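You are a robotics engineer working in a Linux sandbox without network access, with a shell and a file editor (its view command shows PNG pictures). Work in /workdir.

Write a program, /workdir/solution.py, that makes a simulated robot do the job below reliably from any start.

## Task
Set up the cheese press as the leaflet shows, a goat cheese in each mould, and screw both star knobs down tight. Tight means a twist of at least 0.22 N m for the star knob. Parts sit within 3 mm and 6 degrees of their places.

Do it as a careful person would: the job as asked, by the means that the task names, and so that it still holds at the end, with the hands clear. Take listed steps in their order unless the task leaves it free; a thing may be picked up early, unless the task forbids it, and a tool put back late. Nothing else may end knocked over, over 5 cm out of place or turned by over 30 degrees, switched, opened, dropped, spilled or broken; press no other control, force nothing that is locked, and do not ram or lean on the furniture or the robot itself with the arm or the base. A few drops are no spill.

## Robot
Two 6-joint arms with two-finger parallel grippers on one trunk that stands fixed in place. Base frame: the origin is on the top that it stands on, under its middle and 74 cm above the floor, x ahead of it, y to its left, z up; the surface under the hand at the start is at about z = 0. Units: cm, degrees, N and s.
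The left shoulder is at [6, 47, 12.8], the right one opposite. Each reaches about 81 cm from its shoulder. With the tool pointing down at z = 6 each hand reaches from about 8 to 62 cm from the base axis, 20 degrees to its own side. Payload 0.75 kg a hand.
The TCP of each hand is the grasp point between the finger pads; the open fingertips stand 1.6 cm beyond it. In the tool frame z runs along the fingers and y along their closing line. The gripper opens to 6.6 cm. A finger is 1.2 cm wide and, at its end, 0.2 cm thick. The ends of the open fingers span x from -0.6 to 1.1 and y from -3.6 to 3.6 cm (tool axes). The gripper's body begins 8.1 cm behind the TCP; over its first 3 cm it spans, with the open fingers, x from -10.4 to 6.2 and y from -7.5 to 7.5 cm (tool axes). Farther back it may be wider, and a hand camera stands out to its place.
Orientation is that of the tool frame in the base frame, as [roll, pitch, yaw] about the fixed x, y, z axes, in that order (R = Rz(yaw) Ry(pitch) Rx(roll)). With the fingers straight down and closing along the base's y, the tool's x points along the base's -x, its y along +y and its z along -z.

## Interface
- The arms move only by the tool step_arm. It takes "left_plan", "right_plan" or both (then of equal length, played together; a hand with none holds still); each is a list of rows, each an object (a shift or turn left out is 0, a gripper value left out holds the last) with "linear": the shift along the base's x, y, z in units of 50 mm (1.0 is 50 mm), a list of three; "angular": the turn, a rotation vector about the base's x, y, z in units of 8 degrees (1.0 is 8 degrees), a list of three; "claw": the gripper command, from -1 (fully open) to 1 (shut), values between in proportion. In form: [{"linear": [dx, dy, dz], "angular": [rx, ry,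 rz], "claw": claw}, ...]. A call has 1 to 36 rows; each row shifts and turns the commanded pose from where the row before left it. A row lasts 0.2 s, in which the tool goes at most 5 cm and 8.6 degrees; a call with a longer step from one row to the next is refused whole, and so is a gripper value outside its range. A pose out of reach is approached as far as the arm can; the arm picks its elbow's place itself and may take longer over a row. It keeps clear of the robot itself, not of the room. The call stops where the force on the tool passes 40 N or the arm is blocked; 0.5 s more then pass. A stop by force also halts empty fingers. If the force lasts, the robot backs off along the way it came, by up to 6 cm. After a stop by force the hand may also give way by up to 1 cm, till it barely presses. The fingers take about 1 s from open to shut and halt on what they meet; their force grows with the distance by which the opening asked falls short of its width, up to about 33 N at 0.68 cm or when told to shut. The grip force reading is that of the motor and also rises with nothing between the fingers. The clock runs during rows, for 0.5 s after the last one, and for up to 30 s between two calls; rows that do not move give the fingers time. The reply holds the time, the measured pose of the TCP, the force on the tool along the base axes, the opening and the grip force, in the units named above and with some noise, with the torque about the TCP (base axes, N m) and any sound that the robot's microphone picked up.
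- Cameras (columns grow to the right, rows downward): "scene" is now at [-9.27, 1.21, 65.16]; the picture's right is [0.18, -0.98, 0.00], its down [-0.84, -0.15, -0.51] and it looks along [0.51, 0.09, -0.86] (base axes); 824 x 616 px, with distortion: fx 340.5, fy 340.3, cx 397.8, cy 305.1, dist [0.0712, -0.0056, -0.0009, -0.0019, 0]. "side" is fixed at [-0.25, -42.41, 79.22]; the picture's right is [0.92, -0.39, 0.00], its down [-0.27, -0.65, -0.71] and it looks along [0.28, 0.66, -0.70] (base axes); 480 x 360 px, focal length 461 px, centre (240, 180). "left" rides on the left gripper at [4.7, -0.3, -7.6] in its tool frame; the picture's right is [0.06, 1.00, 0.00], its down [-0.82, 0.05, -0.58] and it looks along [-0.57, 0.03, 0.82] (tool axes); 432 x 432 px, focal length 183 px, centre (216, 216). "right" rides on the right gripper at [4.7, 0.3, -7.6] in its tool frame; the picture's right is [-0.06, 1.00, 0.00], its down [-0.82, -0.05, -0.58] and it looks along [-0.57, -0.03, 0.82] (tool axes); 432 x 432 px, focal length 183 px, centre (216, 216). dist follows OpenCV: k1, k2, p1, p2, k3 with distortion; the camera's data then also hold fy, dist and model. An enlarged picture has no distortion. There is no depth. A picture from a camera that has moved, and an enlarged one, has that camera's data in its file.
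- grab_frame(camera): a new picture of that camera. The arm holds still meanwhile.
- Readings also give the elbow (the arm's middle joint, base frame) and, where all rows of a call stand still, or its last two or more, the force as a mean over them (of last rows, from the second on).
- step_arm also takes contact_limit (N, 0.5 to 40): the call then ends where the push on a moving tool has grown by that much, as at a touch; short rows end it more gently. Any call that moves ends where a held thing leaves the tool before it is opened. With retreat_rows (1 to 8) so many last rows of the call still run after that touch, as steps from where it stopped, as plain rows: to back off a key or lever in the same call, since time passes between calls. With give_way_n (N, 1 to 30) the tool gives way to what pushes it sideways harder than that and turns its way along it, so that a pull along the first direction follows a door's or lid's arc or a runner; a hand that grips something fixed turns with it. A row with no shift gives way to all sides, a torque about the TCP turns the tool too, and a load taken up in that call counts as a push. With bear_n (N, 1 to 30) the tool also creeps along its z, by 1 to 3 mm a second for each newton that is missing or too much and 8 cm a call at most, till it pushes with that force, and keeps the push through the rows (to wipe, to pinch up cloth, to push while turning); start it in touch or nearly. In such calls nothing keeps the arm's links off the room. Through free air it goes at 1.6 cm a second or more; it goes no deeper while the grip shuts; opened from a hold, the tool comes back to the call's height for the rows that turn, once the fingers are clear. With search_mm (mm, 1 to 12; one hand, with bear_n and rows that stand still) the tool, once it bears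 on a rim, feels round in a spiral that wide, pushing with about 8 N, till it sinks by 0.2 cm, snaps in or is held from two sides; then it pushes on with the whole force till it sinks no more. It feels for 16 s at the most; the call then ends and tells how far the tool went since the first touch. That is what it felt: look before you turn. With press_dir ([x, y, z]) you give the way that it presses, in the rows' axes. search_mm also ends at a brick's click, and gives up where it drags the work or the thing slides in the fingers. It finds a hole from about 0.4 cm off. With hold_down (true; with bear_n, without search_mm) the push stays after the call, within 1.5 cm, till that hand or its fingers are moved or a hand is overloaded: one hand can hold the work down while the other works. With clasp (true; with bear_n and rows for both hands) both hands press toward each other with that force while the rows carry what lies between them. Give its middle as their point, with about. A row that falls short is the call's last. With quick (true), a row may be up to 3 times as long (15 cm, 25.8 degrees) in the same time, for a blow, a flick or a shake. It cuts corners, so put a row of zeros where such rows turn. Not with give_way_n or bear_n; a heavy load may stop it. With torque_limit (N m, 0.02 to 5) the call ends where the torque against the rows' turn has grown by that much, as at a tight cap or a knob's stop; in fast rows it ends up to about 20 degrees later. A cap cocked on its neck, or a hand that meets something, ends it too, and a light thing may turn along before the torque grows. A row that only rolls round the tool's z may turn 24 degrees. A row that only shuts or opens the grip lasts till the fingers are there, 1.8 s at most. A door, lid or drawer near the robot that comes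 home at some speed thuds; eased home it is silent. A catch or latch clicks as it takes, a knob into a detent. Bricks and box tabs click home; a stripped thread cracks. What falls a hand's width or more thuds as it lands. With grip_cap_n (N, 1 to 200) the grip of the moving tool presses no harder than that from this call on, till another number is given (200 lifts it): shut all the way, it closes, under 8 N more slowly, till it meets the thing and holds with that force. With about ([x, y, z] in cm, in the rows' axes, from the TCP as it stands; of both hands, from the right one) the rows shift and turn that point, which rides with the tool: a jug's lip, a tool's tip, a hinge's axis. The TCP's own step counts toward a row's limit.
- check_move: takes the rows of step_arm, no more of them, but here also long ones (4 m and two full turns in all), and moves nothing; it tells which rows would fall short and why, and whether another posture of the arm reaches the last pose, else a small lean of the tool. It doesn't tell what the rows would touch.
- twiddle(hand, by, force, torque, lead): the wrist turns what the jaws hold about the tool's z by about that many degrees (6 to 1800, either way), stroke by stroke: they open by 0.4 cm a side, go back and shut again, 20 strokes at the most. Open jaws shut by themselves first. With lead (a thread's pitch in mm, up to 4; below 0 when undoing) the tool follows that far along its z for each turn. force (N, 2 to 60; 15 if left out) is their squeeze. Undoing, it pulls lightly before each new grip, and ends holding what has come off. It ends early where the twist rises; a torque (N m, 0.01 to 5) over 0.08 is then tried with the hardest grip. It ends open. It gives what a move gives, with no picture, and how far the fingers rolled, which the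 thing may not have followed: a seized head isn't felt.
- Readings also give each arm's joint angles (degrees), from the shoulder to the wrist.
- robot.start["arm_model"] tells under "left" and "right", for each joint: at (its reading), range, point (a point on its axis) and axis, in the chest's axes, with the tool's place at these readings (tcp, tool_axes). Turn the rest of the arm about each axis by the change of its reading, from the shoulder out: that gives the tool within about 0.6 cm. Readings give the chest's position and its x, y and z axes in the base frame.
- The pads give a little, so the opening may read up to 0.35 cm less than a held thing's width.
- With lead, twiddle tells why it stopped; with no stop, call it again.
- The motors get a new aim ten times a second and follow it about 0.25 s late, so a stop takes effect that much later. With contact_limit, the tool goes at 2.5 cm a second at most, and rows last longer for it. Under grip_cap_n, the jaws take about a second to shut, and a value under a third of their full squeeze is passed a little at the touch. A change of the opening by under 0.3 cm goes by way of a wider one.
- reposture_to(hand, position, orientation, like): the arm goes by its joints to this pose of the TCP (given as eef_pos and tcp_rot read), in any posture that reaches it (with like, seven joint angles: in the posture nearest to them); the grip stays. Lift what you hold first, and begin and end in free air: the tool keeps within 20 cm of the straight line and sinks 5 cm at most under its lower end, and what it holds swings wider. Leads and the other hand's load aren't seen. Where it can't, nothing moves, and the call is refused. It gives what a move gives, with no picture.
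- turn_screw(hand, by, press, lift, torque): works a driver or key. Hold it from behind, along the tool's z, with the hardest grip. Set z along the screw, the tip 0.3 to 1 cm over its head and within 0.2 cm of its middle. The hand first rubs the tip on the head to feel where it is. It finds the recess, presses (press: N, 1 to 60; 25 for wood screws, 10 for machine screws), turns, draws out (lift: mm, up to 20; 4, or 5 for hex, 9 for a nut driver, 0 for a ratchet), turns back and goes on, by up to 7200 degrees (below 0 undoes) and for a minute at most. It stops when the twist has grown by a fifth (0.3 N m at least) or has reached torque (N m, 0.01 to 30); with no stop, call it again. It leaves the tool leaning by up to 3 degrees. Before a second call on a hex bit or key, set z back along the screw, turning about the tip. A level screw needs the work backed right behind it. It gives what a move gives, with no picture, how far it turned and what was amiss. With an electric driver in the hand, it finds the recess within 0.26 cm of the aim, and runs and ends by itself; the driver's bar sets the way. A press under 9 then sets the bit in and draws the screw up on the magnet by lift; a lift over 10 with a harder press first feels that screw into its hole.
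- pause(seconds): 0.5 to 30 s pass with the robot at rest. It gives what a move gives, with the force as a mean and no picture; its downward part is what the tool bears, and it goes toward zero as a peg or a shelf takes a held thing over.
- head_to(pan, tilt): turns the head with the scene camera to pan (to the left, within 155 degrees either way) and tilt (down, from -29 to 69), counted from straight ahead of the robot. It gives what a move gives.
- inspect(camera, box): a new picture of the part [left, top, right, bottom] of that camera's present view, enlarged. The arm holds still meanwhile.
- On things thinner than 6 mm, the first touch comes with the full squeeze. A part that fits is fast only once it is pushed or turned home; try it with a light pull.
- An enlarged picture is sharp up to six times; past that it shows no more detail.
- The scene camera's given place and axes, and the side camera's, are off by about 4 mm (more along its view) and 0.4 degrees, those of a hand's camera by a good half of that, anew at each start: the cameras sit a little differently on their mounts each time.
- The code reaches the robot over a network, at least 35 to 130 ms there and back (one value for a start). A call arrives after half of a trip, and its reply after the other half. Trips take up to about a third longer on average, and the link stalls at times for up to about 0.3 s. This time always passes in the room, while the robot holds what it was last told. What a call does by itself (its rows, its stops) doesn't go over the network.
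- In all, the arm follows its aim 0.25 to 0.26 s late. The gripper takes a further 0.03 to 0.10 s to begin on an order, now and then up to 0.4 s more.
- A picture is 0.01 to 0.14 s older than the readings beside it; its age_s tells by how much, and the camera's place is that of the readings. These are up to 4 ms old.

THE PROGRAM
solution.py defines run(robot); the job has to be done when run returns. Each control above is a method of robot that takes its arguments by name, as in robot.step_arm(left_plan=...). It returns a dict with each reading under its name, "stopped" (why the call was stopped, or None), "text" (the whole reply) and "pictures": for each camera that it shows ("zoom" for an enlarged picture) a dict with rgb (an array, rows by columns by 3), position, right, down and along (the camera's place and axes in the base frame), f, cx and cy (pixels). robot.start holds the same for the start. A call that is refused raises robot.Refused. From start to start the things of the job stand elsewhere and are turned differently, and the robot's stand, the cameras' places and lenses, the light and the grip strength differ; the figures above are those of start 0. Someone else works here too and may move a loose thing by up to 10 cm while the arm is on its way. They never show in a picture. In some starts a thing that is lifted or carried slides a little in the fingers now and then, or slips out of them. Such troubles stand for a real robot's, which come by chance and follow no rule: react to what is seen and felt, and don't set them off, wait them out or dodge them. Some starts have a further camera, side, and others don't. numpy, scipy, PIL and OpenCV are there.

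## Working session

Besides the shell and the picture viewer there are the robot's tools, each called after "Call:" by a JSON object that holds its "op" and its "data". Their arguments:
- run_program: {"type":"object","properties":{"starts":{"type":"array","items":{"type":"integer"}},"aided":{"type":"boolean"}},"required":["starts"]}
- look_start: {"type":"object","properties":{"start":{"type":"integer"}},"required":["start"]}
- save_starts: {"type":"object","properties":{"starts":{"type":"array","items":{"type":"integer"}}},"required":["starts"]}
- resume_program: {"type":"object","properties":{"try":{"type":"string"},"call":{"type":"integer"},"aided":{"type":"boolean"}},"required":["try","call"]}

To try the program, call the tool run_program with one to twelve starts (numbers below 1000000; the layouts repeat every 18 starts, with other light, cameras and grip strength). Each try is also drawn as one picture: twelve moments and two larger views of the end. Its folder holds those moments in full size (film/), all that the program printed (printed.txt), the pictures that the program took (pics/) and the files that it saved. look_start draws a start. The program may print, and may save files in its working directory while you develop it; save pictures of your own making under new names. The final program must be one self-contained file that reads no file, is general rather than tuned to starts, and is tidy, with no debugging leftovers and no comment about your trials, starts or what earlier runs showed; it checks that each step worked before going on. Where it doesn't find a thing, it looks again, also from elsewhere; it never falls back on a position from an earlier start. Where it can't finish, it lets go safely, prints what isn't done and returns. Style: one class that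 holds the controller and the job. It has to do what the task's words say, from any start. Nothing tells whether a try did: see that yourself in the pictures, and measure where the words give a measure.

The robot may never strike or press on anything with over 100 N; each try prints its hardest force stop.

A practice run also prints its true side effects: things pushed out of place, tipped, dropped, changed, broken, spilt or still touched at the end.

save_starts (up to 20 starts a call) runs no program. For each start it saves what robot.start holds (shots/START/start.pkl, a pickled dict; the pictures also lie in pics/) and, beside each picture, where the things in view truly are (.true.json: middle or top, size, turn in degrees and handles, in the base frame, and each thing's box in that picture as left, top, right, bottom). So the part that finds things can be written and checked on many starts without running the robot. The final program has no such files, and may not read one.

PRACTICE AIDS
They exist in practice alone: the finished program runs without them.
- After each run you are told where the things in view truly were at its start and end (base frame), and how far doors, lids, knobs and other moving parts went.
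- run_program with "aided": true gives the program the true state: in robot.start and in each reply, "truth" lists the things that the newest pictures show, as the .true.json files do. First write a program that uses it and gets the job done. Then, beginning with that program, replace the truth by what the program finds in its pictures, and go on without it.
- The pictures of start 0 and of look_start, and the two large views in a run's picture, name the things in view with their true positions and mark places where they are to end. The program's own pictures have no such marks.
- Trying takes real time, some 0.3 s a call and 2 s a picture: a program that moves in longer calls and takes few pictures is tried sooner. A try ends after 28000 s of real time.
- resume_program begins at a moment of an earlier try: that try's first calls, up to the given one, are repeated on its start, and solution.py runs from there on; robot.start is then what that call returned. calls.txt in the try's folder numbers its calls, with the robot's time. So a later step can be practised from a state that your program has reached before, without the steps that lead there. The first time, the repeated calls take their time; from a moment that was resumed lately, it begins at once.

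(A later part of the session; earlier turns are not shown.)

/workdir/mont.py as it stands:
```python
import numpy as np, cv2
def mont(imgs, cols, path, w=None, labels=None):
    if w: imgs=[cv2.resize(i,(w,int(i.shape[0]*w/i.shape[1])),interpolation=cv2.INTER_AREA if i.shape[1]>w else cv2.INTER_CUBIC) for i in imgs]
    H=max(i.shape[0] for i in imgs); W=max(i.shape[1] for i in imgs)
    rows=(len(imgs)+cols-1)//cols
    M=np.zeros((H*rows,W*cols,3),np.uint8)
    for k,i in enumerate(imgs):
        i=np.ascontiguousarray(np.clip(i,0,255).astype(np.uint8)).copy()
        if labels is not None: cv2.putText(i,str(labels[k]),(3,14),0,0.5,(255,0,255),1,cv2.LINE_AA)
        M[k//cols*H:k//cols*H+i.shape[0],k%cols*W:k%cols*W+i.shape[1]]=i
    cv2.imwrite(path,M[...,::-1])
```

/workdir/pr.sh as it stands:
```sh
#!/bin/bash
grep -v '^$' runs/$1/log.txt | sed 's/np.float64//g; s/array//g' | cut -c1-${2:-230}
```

View /workdir/runs/018_start23/film.png

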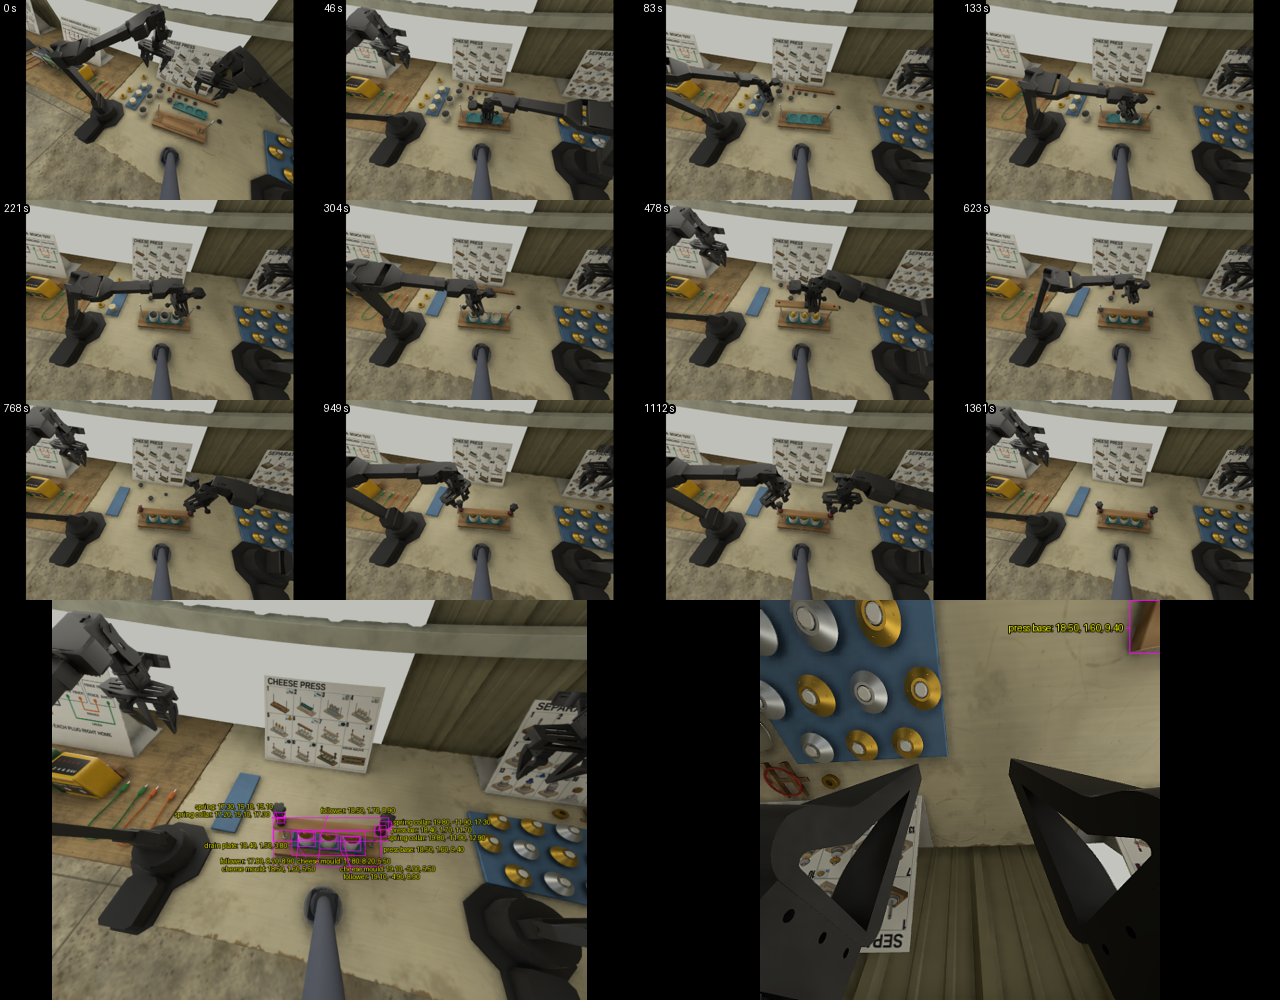

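```bash
cd /workdir; ls runs/018_start23 runs/018_start23/film; for s in 22 24 27 32; do echo "== $s"; ./pr.sh 018_start$s 230 | awk '/plan knob/{c++} c>=1' | grep -B34 -m1 'MISHAP the fingers did not close on the knob' | grep -v steer; done
```

```text
runs/018_start23:
calls.txt
ck
film
film.png
log.txt
ov
pics
plays.pkl
printed.txt
solution.py

runs/018_start23/film:
00_0s.png
01_46s.png
02_83s.png
03_133s.png
04_221s.png
05_304s.png
06_478s.png
07_623s.png
08_768s.png
09_949s.png
10_1112s.png
11_1361s.png
== 22
 914  867     in hand [ 0.01  0.   -0.01 -0.14  0.4  -0.01] 0.86 77
 914  867   sunk knob (0, 0, 0) z 0.0 left -0.09
 918  870    look left [-0.   -0.12  0.03 -0.15  0.05  0.02] [0.69] [ 0.04 -0.31 -0.44  0.49 -0.46 -0.05] *kno:0.85 pla:0.56 bas:0.75
 918  870   examine knob False free 0.85 dz -0.44 tilt 0.7 seated 0.90 [ 0.09 -0.  ]
 919  871 ======== checkpoint knob
 919  871 plan knob loose right cost 0.5 [31.71 -0.84] yaw 60 [ 0.  0. -1.] 
 923  883    look right [ 0.    0.05  0.12  0.03 -0.25  0.14] [0.77] [-0.05  0.19  0.    0.    0.   -0.07] *kno:0.82 kno:0.80 boa:1.00 pla:0.54 bas:0.85
 928  886    look right [-0.03  0.08  0.01 -0.03 -0.15 -0.01] [0.67] [-0.06  0.05  0.    0.    0.    0.45] *kno:0.85 kno:0.70 boa:0.61
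 933  891       lower 1.48 [ 0.05  0.1   0.21  0.42 -0.13 -0.14] [-0.7, -0.3, 2.8]
 934  892       lower 1.48 [-0.03 -0.01 -0.16 -0.01  0.11  0.26] [-1.4, -2.6, 1.6]
 935  893       lower 0.99 [ 0.01  0.02  0.02  0.07  0.06 -0.07] [1.0, 0.9, 3.6]
 936  894       lower 0.49 [ 0.1  -0.07 -0.02 -0.34 -0.05  0.02] [1.9, 2.5, 3.5]
 937  894       lower 0.00 [-0.01 -0.12 -0.19 -0.05 -0.13 -0.16] [0.9, 2.2, 3.1]
 940  898   gripped knob 3.59 18.7
 943  899     in hand [ 0.08 -0.01  0.13 -0.11  0.23  0.17] 0.98 82
 945  906     in hand [-0.02 -0.01  0.06  0.02  0.27 -0.  ] 0.9 39
 945  906    look right [ 0.16  0.09 -0.35 -0.23  0.52  0.01] [0.64] col:1.00 col:0.74 mou:1.00 bar:0.20 pla:0.98 bas:0.78
 948  907     in hand [ 0.01 -0.   -0.04  0.04 -0.38 -0.06] 0.84 82
 948  907    look right [ 0.    0.02 -0.03 -0.07 -0.04  0.07] [0.75] col:0.75 col:0.84 mou:1.00 bar:0.30 pla:1.00 bas:0.79
 951  910       lower 0.43 [-0.01 -0.08 -0.25 -0.13  0.01 -0.27] [1.8, 4.2, 1.1]
 952  911       lower 0.22 [-0.01 -0.06  0.   -0.05 -0.04 -0.27] [-2.8, -8.5, -3.3]
 953  912       lower 0.00 [-0.05 -0.07  0.03 -0.11  0.01  0.12] [-0.2, 2.1, 3.1]
 953  912   knob on the rod, left 0.03
 954  918     roll right by 330 to 164.2 [-0.15  0.09 -0.01] [-0.01 -0.   -1.  ] [-0.1, 1.9, 5.9] [-0.25, 0.07, 0.02] 3.59
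 956  922     roll right by -297 to -131.5 [ 0.12 -0.04 -0.14] [-0.01 -0.   -1.  ] [-0.3, -0.8, 1.3] [0.13, 0.02, -0.01] 5.17
 958  922    look right [-0.   -0.1   0.13  0.26  0.28 -0.01] [0.66] [0.09 0.07 0.   0.   0.   5.56] *kno:0.08 col:0.70 col:0.72 spr:0.06 mou:1.00 mou:1.00 bar:0.65 pla:0.99 bas:0.76
 960  926   gripped knob 0.0 19.5
 960  926 MISHAP the fingers did not close on the knob
== 24
 885  907     in hand [ 0.01  0.   -0.01  0.1   0.22 -0.03] 0.86 74
 885  907   sunk knob (0, 0, 0) z 0.0 left -0.04
 889  910    look left [ 0.01 -0.    0.05 -0.05 -0.03 -0.08] [0.89] [ 0.08 -0.1  -0.15 -0.33 -0.7   0.04] *kno:0.86 pla:0.86 bas:1.00
 889  910   examine knob False free 0.86 dz -0.15 tilt 0.8 seated 0.89 [-0.02  0.07]
 890  912 ======== checkpoint knob
 890  912 plan knob loose right cost 0.4 [29.99 -0.48] yaw 60 [ 0.  0. -1.] 
 894  924    look right [ 0.03  0.12  0.12 -0.42  0.08 -0.06] [0.82] [0.04 0.06 0.   0.   0.   0.25] *kno:0.87 pla:0.81 kno:0.71 boa:1.00 bas:0.77
 897  925    look right [-0.    0.15 -0.04 -0.1  -0.15 -0.04] [0.78] [-0.01  0.14  0.    0.    0.    0.11] *kno:0.82 kno:0.76 boa:1.00
 903  931       lower 1.44 [-0.15 -0.11 -0.21  0.01 -0.08 -0.03] [-1.7, -4.0, 1.6]
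 904  932       lower 0.96 [-0.14 -0.09 -0.15 -0.51  0.22 -0.05] [-5.7, -10.5, -0.5]
 905  933       lower 0.48 [-0.13 -0.07 -0.28 -0.15  0.04  0.02] [0.3, 1.5, 2.6]
 906  934       lower 0.00 [-0.07 -0.09 -0.24 -0.22  0.33  0.04] [-4.1, -8.7, 0.7]
 908  936   gripped knob 3.58 18.3
 911  938     in hand [ 0.24 -0.01  0.11 -0.02  0.42  0.  ] 0.99 76
 913  944     in hand [-0.02 -0.01  0.05  0.04  0.18 -0.03] 0.86 37
 913  944    look right [ 0.09  0.07 -0.15 -0.32  0.64  0.19] [0.71] pla:1.00 col:0.82 col:0.91 mou:1.00 bar:0.33 bas:0.81
 916  946     in hand [ 0.04  0.   -0.06  0.09  0.21 -0.04] 0.84 75
 916  946    look right [ 0.01  0.01 -0.   -0.09  0.01  0.07] [0.78] pla:1.00 col:0.93 col:0.76 mou:1.00 bar:0.27 bas:0.79
 919  949       lower 0.39 [-0.   -0.04  0.    0.04  0.09  0.01] [2.1, 7.9, 3.3]
 920  950       lower 0.19 [ 0.08 -0.01  0.03  0.16 -0.1   0.03] [0.4, 2.5, 8.1]
 921  951       lower 0.00 [ 0.07  0.    0.23  0.07 -0.05 -0.07] [-0.6, -5.3, 5.4]
 922  952       lower 0.00 [ 0.07  0.01  0.23  0.16 -0.11 -0.17] [1.2, 0.9, 14.6]
 923  953   knob on the rod, left 0.23
 924  959     roll right by 329 to 164.8 [-0.28  0.18 -0.01] [-0.   -0.01 -1.  ] [0.2, 0.9, 4.6] [-0.03, -0.1, 0.03] 3.58
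 926  963     roll right by -297 to -131.7 [ 0.03 -0.17 -0.33] [-0.01 -0.02 -1.  ] [-1.1, -5.7, -2.2] [0.19, 0.03, 0.02] 5.18
 928  963    look right [-0.02 -0.04  0.13  0.07 -0.14  0.12] [0.56] [ 0.05  0.03  0.    0.    0.   11.94] *kno:0.06 pla:0.93 col:0.96 col:0.19 spr:0.45 mou:1.00 mou:1.00 bar:0.67 bas:0.78
 932  968   gripped knob 0.0 22.5
 932  968 MISHAP the fingers did not close on the knob
== 27
 902  834     in hand [-0.01 -0.    0.01  0.1  -0.09 -0.03] 0.86 80
 902  834   sunk knob (0, 0, 0) z 0.0 left -0.14
 906  837    look left [-0.02 -0.07  0.01 -0.   -0.    0.  ] [0.69] [ 0.08 -0.11 -0.22  0.14 -0.8   0.  ] *kno:0.90 pla:0.50 bas:0.94
 906  837   examine knob False free 0.90 dz -0.22 tilt 0.8 seated 0.93 [-0.01  0.05]
 907  838 ======== checkpoint knob
 907  838 plan knob loose right cost 0.9 [32.93 -0.38] yaw 60 [ 0.  0. -1.] 
 911  850    look right [ 0.03 -0.04  0.11 -0.27 -0.03  0.21] [0.59] [0.11 0.08 0.   0.   0.   0.06] *kno:0.92 pla:0.51 bas:0.92
 916  853    look right [ 0.08 -0.03  0.05 -0.22 -0.01  0.  ] [0.74] [0.03 0.01 0.   0.   0.   0.31] *kno:0.81 boa:0.81 pla:0.28
 920  857       lower 1.52 [ 0.01 -0.01 -0.02  0.29 -0.04  0.13] [1.3, 1.9, 4.1]
 921  858       lower 1.01 [-0.07 -0.13 -0.29 -0.31  0.32  0.13] [-0.6, -2.3, 1.8]
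 922  858       lower 0.51 [-0.01 -0.13 -0.27 -0.35  0.23  0.06] [1.6, 0.5, 3.9]
 923  859       lower 0.00 [-0.02 -0.09 -0.29 -0.35  0.01 -0.01] [1.9, 2.5, 3.4]
 926  863   gripped knob 3.57 18.3
 929  864     in hand [ 0.09 -0.02  0.12  0.16  0.19 -0.11] 0.75 77
 931  870     in hand [ 0.04 -0.01 -0.01  0.13 -0.23 -0.1 ] 0.87 38
 931  870    look right [ 0.17  0.11 -0.14 -0.16  0.5   0.3 ] [0.7] col:0.91 col:0.90 fol:0.00 mou:1.00 bar:0.34 pla:0.83 bas:0.74
 934  871     in hand [ 0.05  0.   -0.09  0.07 -0.16 -0.03] 0.85 75
 934  871    look right [ 0.01  0.03 -0.06 -0.03  0.02  0.01] [0.69] col:0.83 col:0.73 fol:0.00 mou:0.94 bar:0.30 pla:0.85 bas:0.74
 940  877       lower 0.46 [-0.02  0.04  0.23  0.09  0.08  0.15] [2.6, 8.9, 3.3]
 941  878       lower 0.46 [-0.03  0.01 -0.02  0.01  0.13  0.16] [3.2, 9.0, 3.1]
 942  878       lower 0.23 [-0.03  0.03 -0.15  0.16  0.14 -0.3 ] [4.2, 11.5, 5.1]
 943  879       lower 0.00 [-0.05  0.04  0.07  0.1  -0.3  -0.1 ] [2.5, 7.0, 7.7]
 943  879   knob on the rod, left 0.07
 944  885     roll right by 329 to 164.5 [-0.24 -0.23  0.01] [ 0.01  0.   -1.  ] [-0.9, -0.9, 1.8] [-0.14, 0.07, 0.01] 3.57
 946  889     roll right by -297 to -131.9 [ 0.11 -0.1  -0.12] [ 0.01  0.   -1.  ] [-1.1, -3.6, -1.1] [0.26, 0.02, 0.01] 5.18
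 948  889    look right [ 0.12 -0.08  0.11  0.2   0.18  0.22] [0.56] [ 0.11 -0.05  0.    0.    0.    6.43] *kno:0.09 col:0.73 col:0.94 fol:0.00 mou:1.00 mou:1.00 bar:0.49 pla:0.78 bas:0.54
 952  894   gripped knob 0.0 22.8
 952  894 MISHAP the fingers did not close on the knob
== 32
1053 1003       lower 0.00 [ 0.03  0.12  0.04 -0.06 -0.25 -0.04] [-1.0, 3.2, 1.7]
1055 1003     in hand [ 0.    0.   -0.   -0.04  0.02 -0.  ] 0.85 81
1055 1003   sunk knob (0, 0, 0) z 0.0 left 0.05
1059 1006    look left [-0.   -0.01  0.03 -0.    0.    0.02] [0.86] [ 0.06 -0.11 -0.18 -0.3  -0.72  0.33] *kno:0.91 pla:0.79 bas:1.00
1059 1006   examine knob False free 0.91 dz -0.18 tilt 0.8 seated 0.90 [0.01 0.01]
1060 1008 ======== checkpoint knob
1060 1008 plan knob loose right cost 1.3 [34.61 -0.48] yaw 60 [ 0.  0. -1.] 
1064 1020    look right [-0.01  0.02  0.1  -0.36  0.01  0.22] [0.75] [ 0.04 -0.03  0.    0.    0.   -0.14] *kno:0.88 kno:0.63 pla:0.91 bas:0.69
1067 1021    look right [ 0.01  0.08 -0.04  0.36 -0.26 -0.04] [0.66] [-0.01  0.07  0.    0.    0.   -0.  ] *kno:0.86 kno:0.56
1069 1023       lower 1.52 [-0.03 -0.01 -0.28 -0.06  0.08 -0.08] [0.7, 0.7, 3.0]
1070 1024       lower 1.01 [-0.04 -0.05 -0.44 -0.05  0.1  -0.02] [-0.1, 0.9, 4.2]
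1071 1025       lower 0.51 [ 0.01  0.04 -0.45 -0.4   0.3  -0.03] [-7.0, -10.8, 0.0]
1072 1026       lower 0.00 [ 0.07 -0.07 -0.32 -0.41  0.09  0.12] [9.4, 14.8, -2.5]
1074 1028   gripped knob 3.59 17.0
1077 1030     in hand [-0.1  -0.01 -0.   -0.03  0.21 -0.05] 0.97 86
1079 1036     in hand [-0.04 -0.    0.06  0.06 -0.16 -0.06] 0.85 40
1079 1036    look right [ 0.1   0.07 -0.2  -0.54  0.25  0.07] [0.72] col:0.96 col:0.78 mou:1.00 bar:0.24 pla:1.00 bas:0.96
1083 1038     in hand [ 0.01 -0.   -0.04  0.02 -0.61 -0.04] 0.85 85
1083 1038    look right [ 0.04  0.07 -0.05 -0.16  0.11  0.02] [0.73] col:0.74 col:0.79 fol:0.08 mou:1.00 bar:0.25 pla:0.96 bas:0.93
1087 1042       lower 0.38 [-0.03 -0.04 -0.16  0.07  0.08  0.05] [2.1, 3.1, 3.4]
1088 1043       lower 0.19 [-0.08 -0.   -0.03 -0.14  0.14  0.05] [-3.4, -6.2, -3.2]
1089 1044       lower 0.00 [-0.07 -0.01  0.02  0.02 -0.   -0.22] [2.8, 6.8, 6.3]
1089 1044   knob on the rod, left 0.02
1090 1050     roll right by 329 to 164.6 [ 0.18 -0.12 -0.01] [ 0.01  0.01 -1.  ] [2.3, 6.3, 3.4] [-0.21, 0.06, 0.03] 3.59
1092 1054     roll right by -297 to -131.2 [ 0.   -0.18  0.03] [ 0.01  0.   -1.  ] [-0.9, -1.0, -0.3] [-0.2, 0.11, 0.0] 5.18
1094 1054    look right [-0.01 -0.1   0.25  0.32  0.15 -0.22] [0.62] [-0.17  0.18  0.    0.    0.    0.43] *kno:0.07 mou:1.00 col:0.96 col:0.42 spr:1.00 mou:1.00 mou:1.00 bar:0.54 pla:0.90 bas:0.79
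1098 1060   gripped knob 0.0 16.0
1098 1060 MISHAP the fingers did not close on the knob
```

```bash
cd /workdir; for s in 18 19 21 23 26 28 22 24 27 32; do echo "== $s"; ./pr.sh 018_start$s 170 | grep -B3 -A5 'knob on the rod' | grep -vE 'steer|by -?29[0-9]'; done
```

```text
== 18
 906  864       lower 0.38 [ 0.01 -0.   -0.11  0.09  0.03 -0.17] [5.0, 12.1, 3.7]
 907  865       lower 0.19 [ 0.03 -0.01 -0.13  0.11 -0.11 -0.17] [3.7, 6.3, 4.8]
 908  866       lower 0.00 [ 0.03 -0.01  0.07  0.11 -0.11 -0.17] [0.6, -1.9, 5.3]
 908  866   knob on the rod, left 0.07
 909  872     roll right by 329 to 164.5 [ 0.04 -0.01 -0.13] [ 0.   -0.01 -1.  ] [-1.9, -4.6, 0.0] [0.16, -0.09, 0.05] 3.58
 913  876    look right [ 0.05  0.09  0.18 -0.28  0.04  0.2 ] [0.62] [0.09 0.07 0.   0.   0.   0.14] *kno:0.86 col:1.00 col:0.43 spr:0.81 mou:1.00 mou:1.00 mou:1.00 bar:0
 915  880   gripped knob 3.55 30.9
--
 951  930       lower 0.46 [ 0.02 -0.02 -0.02  0.09 -0.23 -0.26] [0.5, -0.3, 3.4]
 952  930       lower 0.23 [ 0.    0.02  0.12  0.09 -0.23 -0.25] [0.4, -2.6, 3.7]
 953  931       lower 0.00 [ 0.01 -0.08 -0.07 -0.06  0.16 -0.02] [-0.1, -1.1, 4.9]
 953  931   knob on the rod, left -0.07
 954  937     roll left by -330 to -164.9 [-0.05  0.   -0.2 ] [-0.01  0.02 -1.  ] [0.3, -3.4, 1.9] [0.38, -0.32, 0.02] 3.58
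 958  942    look left [-0.02  0.04  0.23 -0.23  0.26  0.15] [0.68] [-0.05 -0.11  0.    0.    0.   -0.28] *kno:0.83 col:0.79 col:0.90 spr:0.79 mou:0.90 boa:0.88 bar:0.44 
 961  945   gripped knob 3.55 31.0
== 19
 986  929       lower 0.40 [-0.05  0.05 -0.05  0.03 -0.09  0.11] [3.0, 9.2, 3.0]
 987  930       lower 0.20 [-0.02 -0.01 -0.07  0.05  0.27 -0.21] [3.5, 10.2, 3.1]
 988  931       lower 0.00 [-0.07 -0.07 -0.08  0.05  0.27 -0.11] [3.3, 8.6, 4.3]
 988  931   knob on the rod, left -0.08
 989  937     roll right by 331 to 164.0 [ 0.01 -0.19 -0.1 ] [-0.02 -0.01 -1.  ] [3.3, 5.2, 2.8] [-0.22, 0.31, 0.06] 3.56
 993  942    look right [ 0.06  0.23  0.24 -0.46  0.11  0.25] [0.7] [ 0.1   0.01  0.    0.    0.   -6.61] *kno:0.87 mou:1.00 col:0.50 col:0.96 spr:0.90 fol:0.08 mou:1.00 
 996  946   gripped knob 3.56 30.7
--
1032  994       lower 0.40 [ 0.12 -0.08 -0.08  0.   -0.03 -0.18] [-0.6, 0.4, 2.5]
1033  994       lower 0.20 [ 0.   -0.04 -0.08 -0.01 -0.03 -0.09] [4.6, -10.4, 2.0]
1034  995       lower 0.00 [-0.   -0.04  0.12 -0.1  -0.05 -0.1 ] [4.5, -8.1, 4.1]
1034  995   knob on the rod, left 0.12
1035 1001     roll left by -330 to -164.5 [-0.14  0.02 -0.13] [-0. -0. -1.] [-0.3, -2.3, -6.0] [-0.06, -0.15, 0.04] 3.56
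1039 1005    look left [ 0.14  0.07  0.2   0.11 -0.03 -0.07] [0.68] [-0.05 -0.06  0.    0.    0.   -0.23] *kno:0.74 col:0.67 col:0.92 spr:0.70 mou:0.54 boa:0.89 bar:0.34 
1041 1008   gripped knob 3.56 30.9
== 21
 952  917       lower 0.37 [-0.02 -0.06  0.01  0.11  0.08 -0.04] [2.5, 10.9, 2.7]
 953  917       lower 0.18 [ 0.09 -0.   -0.12  0.34 -0.14 -0.1 ] [0.2, 1.3, 2.1]
 954  918       lower 0.00 [ 0.09  0.02 -0.01  0.16 -0.05 -0.01] [-1.3, -5.7, -2.2]
 954  918   knob on the rod, left -0.01
 955  924     roll right by 330 to 164.7 [-0.03  0.   -0.15] [ 0.   -0.01 -1.  ] [0.3, -6.2, -3.1] [0.33, 0.18, 0.06] 3.56
 959  928    look right [ 0.07  0.02  0.25 -0.19 -0.04  0.07] [0.67] [0.16 0.04 0.   0.   0.   0.48] *kno:0.85 col:0.98 col:0.64 spr:0.86 fol:0.58 mou:1.00 bar:0.45 pla:0
 962  932   gripped knob 3.56 20.7
--
 998  984       lower 0.25 [ 0.09  0.12 -0.05  0.12 -0.11 -0.02] [0.2, -1.0, 2.4]
 999  985       lower 0.00 [ 0.14  0.04  0.18 -0.17 -0.18  0.08] [-1.1, 3.7, 7.6]
1000  986       lower 0.00 [ 0.14  0.04  0.18 -0.19 -0.08  0.08] [0.4, 0.4, 9.9]
1001  986   knob on the rod, left 0.18
1002  993     roll left by -329 to -164.7 [-0.12 -0.15 -0.29] [-0.01 -0.   -1.  ] [-1.0, -2.1, -2.2] [0.43, -0.14, 0.01] 3.56
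1006  997    look left [ 0.02 -0.01  0.28 -0.17 -0.3   0.12] [0.75] [-0.05 -0.1   0.    0.    0.   -0.24] *kno:0.83 col:0.93 col:0.57 spr:0.79 mou:1.00 boa:0.99 bar:0.45 
1010 1002   gripped knob 3.56 21.0
== 23
 918  876       lower 0.46 [-0.04 -0.03 -0.12  0.1   0.04 -0.  ] [1.7, 2.3, 3.6]
 919  876       lower 0.23 [-0.04 -0.01 -0.09  0.1   0.04  0.  ] [-2.5, -4.8, 2.6]
 920  877       lower 0.00 [-0.03 -0.01  0.14  0.1   0.04  0.  ] [1.2, 3.3, 13.1]
 920  877   knob on the rod, left 0.14
 921  883     roll right by 329 to 164.2 [ 0.05 -0.02 -0.14] [ 0.01 -0.   -1.  ] [-1.7, -3.8, 3.7] [0.24, -0.28, 0.08] 3.59
 925  887    look right [ 0.04  0.1   0.18  0.07 -0.12 -0.83] [0.75] [ 0.05  0.03  0.    0.    0.   -0.34] *kno:0.83 mou:1.00 col:0.85 col:0.54 spr:0.12 mou:1.00 mou:0.91
 928  891   gripped knob 3.54 33.5
--
 961  938       lower 0.37 [ 0.03  0.    0.07  0.03 -0.01  0.03] [2.6, -6.1, 3.7]
 962  938       lower 0.18 [-0.05 -0.05 -0.   -0.07 -0.02 -0.11] [2.1, -5.2, 2.5]
 963  939       lower 0.00 [-0.03  0.01  0.09 -0.07 -0.02 -0.12] [-0.5, -2.8, 8.2]
 963  939   knob on the rod, left 0.09
 964  945     roll left by -330 to -164.6 [-0.02  0.02 -0.12] [-0.01 -0.01 -1.  ] [-0.7, -0.1, 0.4] [-0.01, 0.02, 0.07] 3.56
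 968  949    look left [ 0.04 -0.04  0.21 -0.    0.18 -0.34] [0.77] [-0.04 -0.08  0.    0.    0.   -0.01] *kno:0.81 mou:1.00 col:0.59 col:0.92 spr:0.94 boa:0.88 bar:0.45 
 971  953   gripped knob 3.54 32.8
== 26
1077 1089       lower 0.18 [ 0.01  0.05  0.12  0.15  0.05 -0.06] [2.4, 8.7, 3.1]
1078 1090       lower 0.00 [ 0.    0.06  0.18  0.39 -0.13 -0.06] [3.8, 11.0, 6.8]
1079 1090       lower 0.00 [ 0.    0.06  0.19  0.46 -0.19  0.04] [1.4, 2.6, 8.7]
1080 1091   knob on the rod, left 0.19
1081 1097     roll right by 330 to 164.5 [-0.07  0.   -0.15] [ 0.01  0.01 -1.  ] [0.8, 1.5, 4.0] [-0.14, -0.07, 0.09] 3.58
1085 1102    look right [-0.01  0.03  0.14 -0.08 -0.35  0.04] [0.78] [ 0.07  0.06  0.    0.    0.   -0.32] *kno:0.87 spr:0.85 col:0.88 col:0.50 fol:0.33 fol:0.67 mou:0.98
1089 1107   gripped knob 3.55 32.8
--
1127 1161       lower 0.45 [-0.1   0.02 -0.02 -0.07  0.01 -0.2 ] [1.4, -8.2, 2.9]
1128 1162       lower 0.23 [-0.03  0.03  0.04 -0.08  0.01  0.08] [0.8, -0.3, 3.4]
1129 1163       lower 0.00 [-0.02 -0.02  0.02 -0.18  0.01  0.06] [-0.9, -2.2, 5.5]
1129 1163   knob on the rod, left 0.02
1130 1169     roll left by -330 to -164.5 [ 0.04  0.03 -0.18] [-0.    0.01 -1.  ] [-1.0, -1.1, 3.2] [0.45, -0.29, 0.02] 3.56
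1134 1174    look left [ 0.01 -0.04  0.18 -0.11  0.22  0.11] [0.82] [-0.03 -0.08  0.    0.    0.    0.63] *kno:0.84 col:0.68 col:0.93 spr:0.92 fol:0.83 mou:0.91 boa:0.95 
1138 1179   gripped knob 3.55 33.0
== 28
 903  870       lower 0.40 [ 0.05 -0.09 -0.06 -0.21  0.08  0.13] [0.8, 2.8, 4.4]
 904  870       lower 0.20 [-0.   -0.02 -0.   -0.04 -0.03  0.24] [1.5, 4.4, 2.8]
 905  871       lower 0.00 [-0.   -0.02  0.04 -0.04 -0.03 -0.26] [-0.2, -0.7, 4.3]
 905  871   knob on the rod, left 0.04
 906  878     roll right by 329 to 164.4 [-0.04  0.01 -0.15] [-0.   -0.01 -1.  ] [0.3, -0.8, 0.2] [-0.21, 0.48, 0.06] 3.57
 910  882    look right [ 0.07  0.07  0.22 -0.3   0.05  0.11] [0.75] [0.12 0.04 0.   0.   0.   0.42] *kno:0.88 col:0.77 col:0.94 spr:0.92 fol:0.23 mou:1.00 mou:1.00 bar:0
 914  886   gripped knob 3.54 33.1
--
 949  935       lower 0.24 [-0.01  0.05  0.11  0.14 -0.    0.28] [4.2, -7.4, 2.4]
 950  936       lower 0.00 [ 0.03 -0.01  0.06 -0.17  0.03  0.28] [1.1, -1.5, 8.4]
 950  936   knob on the rod, left 0.06
 951  942     roll left by -330 to -164.4 [-0.05 -0.03 -0.14] [ 0.    0.01 -1.  ] [1.3, -3.4, 6.7] [0.07, 0.0, 0.07] 3.57
 955  946    look left [ 0.01 -0.1   0.21 -0.   -0.33 -0.22] [0.79] [-0.04 -0.08  0.    0.    0.   -0.44] *kno:0.83 col:0.96 col:0.76 spr:0.91 mou:0.58 boa:0.91 bar:0.47 
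 959  951   gripped knob 3.54 32.8
== 22
 951  910       lower 0.43 [-0.01 -0.08 -0.25 -0.13  0.01 -0.27] [1.8, 4.2, 1.1]
 952  911       lower 0.22 [-0.01 -0.06  0.   -0.05 -0.04 -0.27] [-2.8, -8.5, -3.3]
 953  912       lower 0.00 [-0.05 -0.07  0.03 -0.11  0.01  0.12] [-0.2, 2.1, 3.1]
 953  912   knob on the rod, left 0.03
 954  918     roll right by 330 to 164.2 [-0.15  0.09 -0.01] [-0.01 -0.   -1.  ] [-0.1, 1.9, 5.9] [-0.25, 0.07, 0.02] 3.59
 958  922    look right [-0.   -0.1   0.13  0.26  0.28 -0.01] [0.66] [0.09 0.07 0.   0.   0.   5.56] *kno:0.08 col:0.70 col:0.72 spr:0.06 mou:1.00 mou:1.00 bar:0.65 pla:0
 960  926   gripped knob 0.0 19.5
== 24
 920  950       lower 0.19 [ 0.08 -0.01  0.03  0.16 -0.1   0.03] [0.4, 2.5, 8.1]
 921  951       lower 0.00 [ 0.07  0.    0.23  0.07 -0.05 -0.07] [-0.6, -5.3, 5.4]
 922  952       lower 0.00 [ 0.07  0.01  0.23  0.16 -0.11 -0.17] [1.2, 0.9, 14.6]
 923  953   knob on the rod, left 0.23
 924  959     roll right by 329 to 164.8 [-0.28  0.18 -0.01] [-0.   -0.01 -1.  ] [0.2, 0.9, 4.6] [-0.03, -0.1, 0.03] 3.58
 928  963    look right [-0.02 -0.04  0.13  0.07 -0.14  0.12] [0.56] [ 0.05  0.03  0.    0.    0.   11.94] *kno:0.06 pla:0.93 col:0.96 col:0.19 spr:0.45 mou:1.00 mou:1.00
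 932  968   gripped knob 0.0 22.5
== 27
 941  878       lower 0.46 [-0.03  0.01 -0.02  0.01  0.13  0.16] [3.2, 9.0, 3.1]
 942  878       lower 0.23 [-0.03  0.03 -0.15  0.16  0.14 -0.3 ] [4.2, 11.5, 5.1]
 943  879       lower 0.00 [-0.05  0.04  0.07  0.1  -0.3  -0.1 ] [2.5, 7.0, 7.7]
 943  879   knob on the rod, left 0.07
 944  885     roll right by 329 to 164.5 [-0.24 -0.23  0.01] [ 0.01  0.   -1.  ] [-0.9, -0.9, 1.8] [-0.14, 0.07, 0.01] 3.57
 948  889    look right [ 0.12 -0.08  0.11  0.2   0.18  0.22] [0.56] [ 0.11 -0.05  0.    0.    0.    6.43] *kno:0.09 col:0.73 col:0.94 fol:0.00 mou:1.00 mou:1.00 bar:0.49
 952  894   gripped knob 0.0 22.8
--
1037  994       lower 0.38 [ 0.12  0.1   0.14  0.17 -0.12 -0.02] [3.7, 7.2, 4.6]
1038  994       lower 0.19 [-0.07 -0.02 -0.04 -0.21  0.01 -0.01] [4.1, 10.7, 4.1]
1039  995       lower 0.00 [-0.08 -0.03  0.14 -0.04 -0.1   0.  ] [2.9, 9.7, 6.5]
1039  995   knob on the rod, left 0.14
1040 1001     roll right by 330 to 164.4 [-0.01 -0.29  0.01] [ 0. -0. -1.] [-0.2, -1.2, -2.4] [0.1, -0.05, -0.03] 3.57
1044 1005    look right [ 0.04 -0.03  0.15  0.05  0.05 -0.02] [0.55] [-0.11  0.14  0.    0.    0.    3.12] *kno:0.06 col:0.63 col:0.50 spr:0.20 fol:0.00 mou:1.00 mou:1.00
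1048 1011   gripped knob 0.0 23.7
--
1126 1100       lower 0.35 [ 0.02 -0.01 -0.03 -0.07  0.05 -0.  ] [4.0, 10.6, 3.6]
1127 1101       lower 0.17 [ 0.03 -0.03  0.01 -0.08  0.05  0.01] [4.8, 10.9, 3.1]
1128 1102       lower 0.00 [ 0.03 -0.01  0.12  0.15  0.02  0.02] [4.3, 10.7, 5.2]
1128 1102   knob on the rod, left 0.12
1129 1108     roll right by 330 to 164.8 [-0.07 -0.09  0.03] [-0.  0. -1.] [2.6, 5.9, 1.3] [-0.16, 0.16, 0.0] 3.57
1133 1112    look right [-0.03 -0.11  0.14  0.28  0.06 -0.12] [0.56] [-0.07  0.07  0.    0.    0.   -0.8 ] *kno:0.09 kno:0.52 col:0.96 col:0.18 spr:0.52 mou:1.00 mou:1.00
1136 1117   gripped knob 0.0 24.2
== 32
1087 1042       lower 0.38 [-0.03 -0.04 -0.16  0.07  0.08  0.05] [2.1, 3.1, 3.4]
1088 1043       lower 0.19 [-0.08 -0.   -0.03 -0.14  0.14  0.05] [-3.4, -6.2, -3.2]
1089 1044       lower 0.00 [-0.07 -0.01  0.02  0.02 -0.   -0.22] [2.8, 6.8, 6.3]
1089 1044   knob on the rod, left 0.02
1090 1050     roll right by 329 to 164.6 [ 0.18 -0.12 -0.01] [ 0.01  0.01 -1.  ] [2.3, 6.3, 3.4] [-0.21, 0.06, 0.03] 3.59
1094 1054    look right [-0.01 -0.1   0.25  0.32  0.15 -0.22] [0.62] [-0.17  0.18  0.    0.    0.    0.43] *kno:0.07 mou:1.00 col:0.96 col:0.42 spr:1.00 mou:1.00 mou:1.00
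1098 1060   gripped knob 0.0 16.0
```

```bash
cd /workdir; cat > ovs.py <<'E'
import sys,cv2
from mont import mont
ims=[];lab=[]
for a in sys.argv[3:]:
    s,n,*k=a.split(':'); im=cv2.imread(f'runs/{sys.argv[1]}_start{s}/ov/{int(n):04d}_{k[0] if k else 0}.jpg')[...,::-1]
    w=432 if im.shape[0]==432 else 824
    for j in range(0,im.shape[1],w):
        if len(k)<2 or int(k[1])==j//w: ims.append(im[:,j:j+w]); lab.append(a)
c=int(sys.argv[2]); mont(ims,c,'pics/a.png',labels=lab,w=1728//c)
E
python3 ovs.py 018 4 22:948:1 24:916:1 27:934:1 32:1083:1 22:948:0 24:916:0
```

```text
(no output)
```

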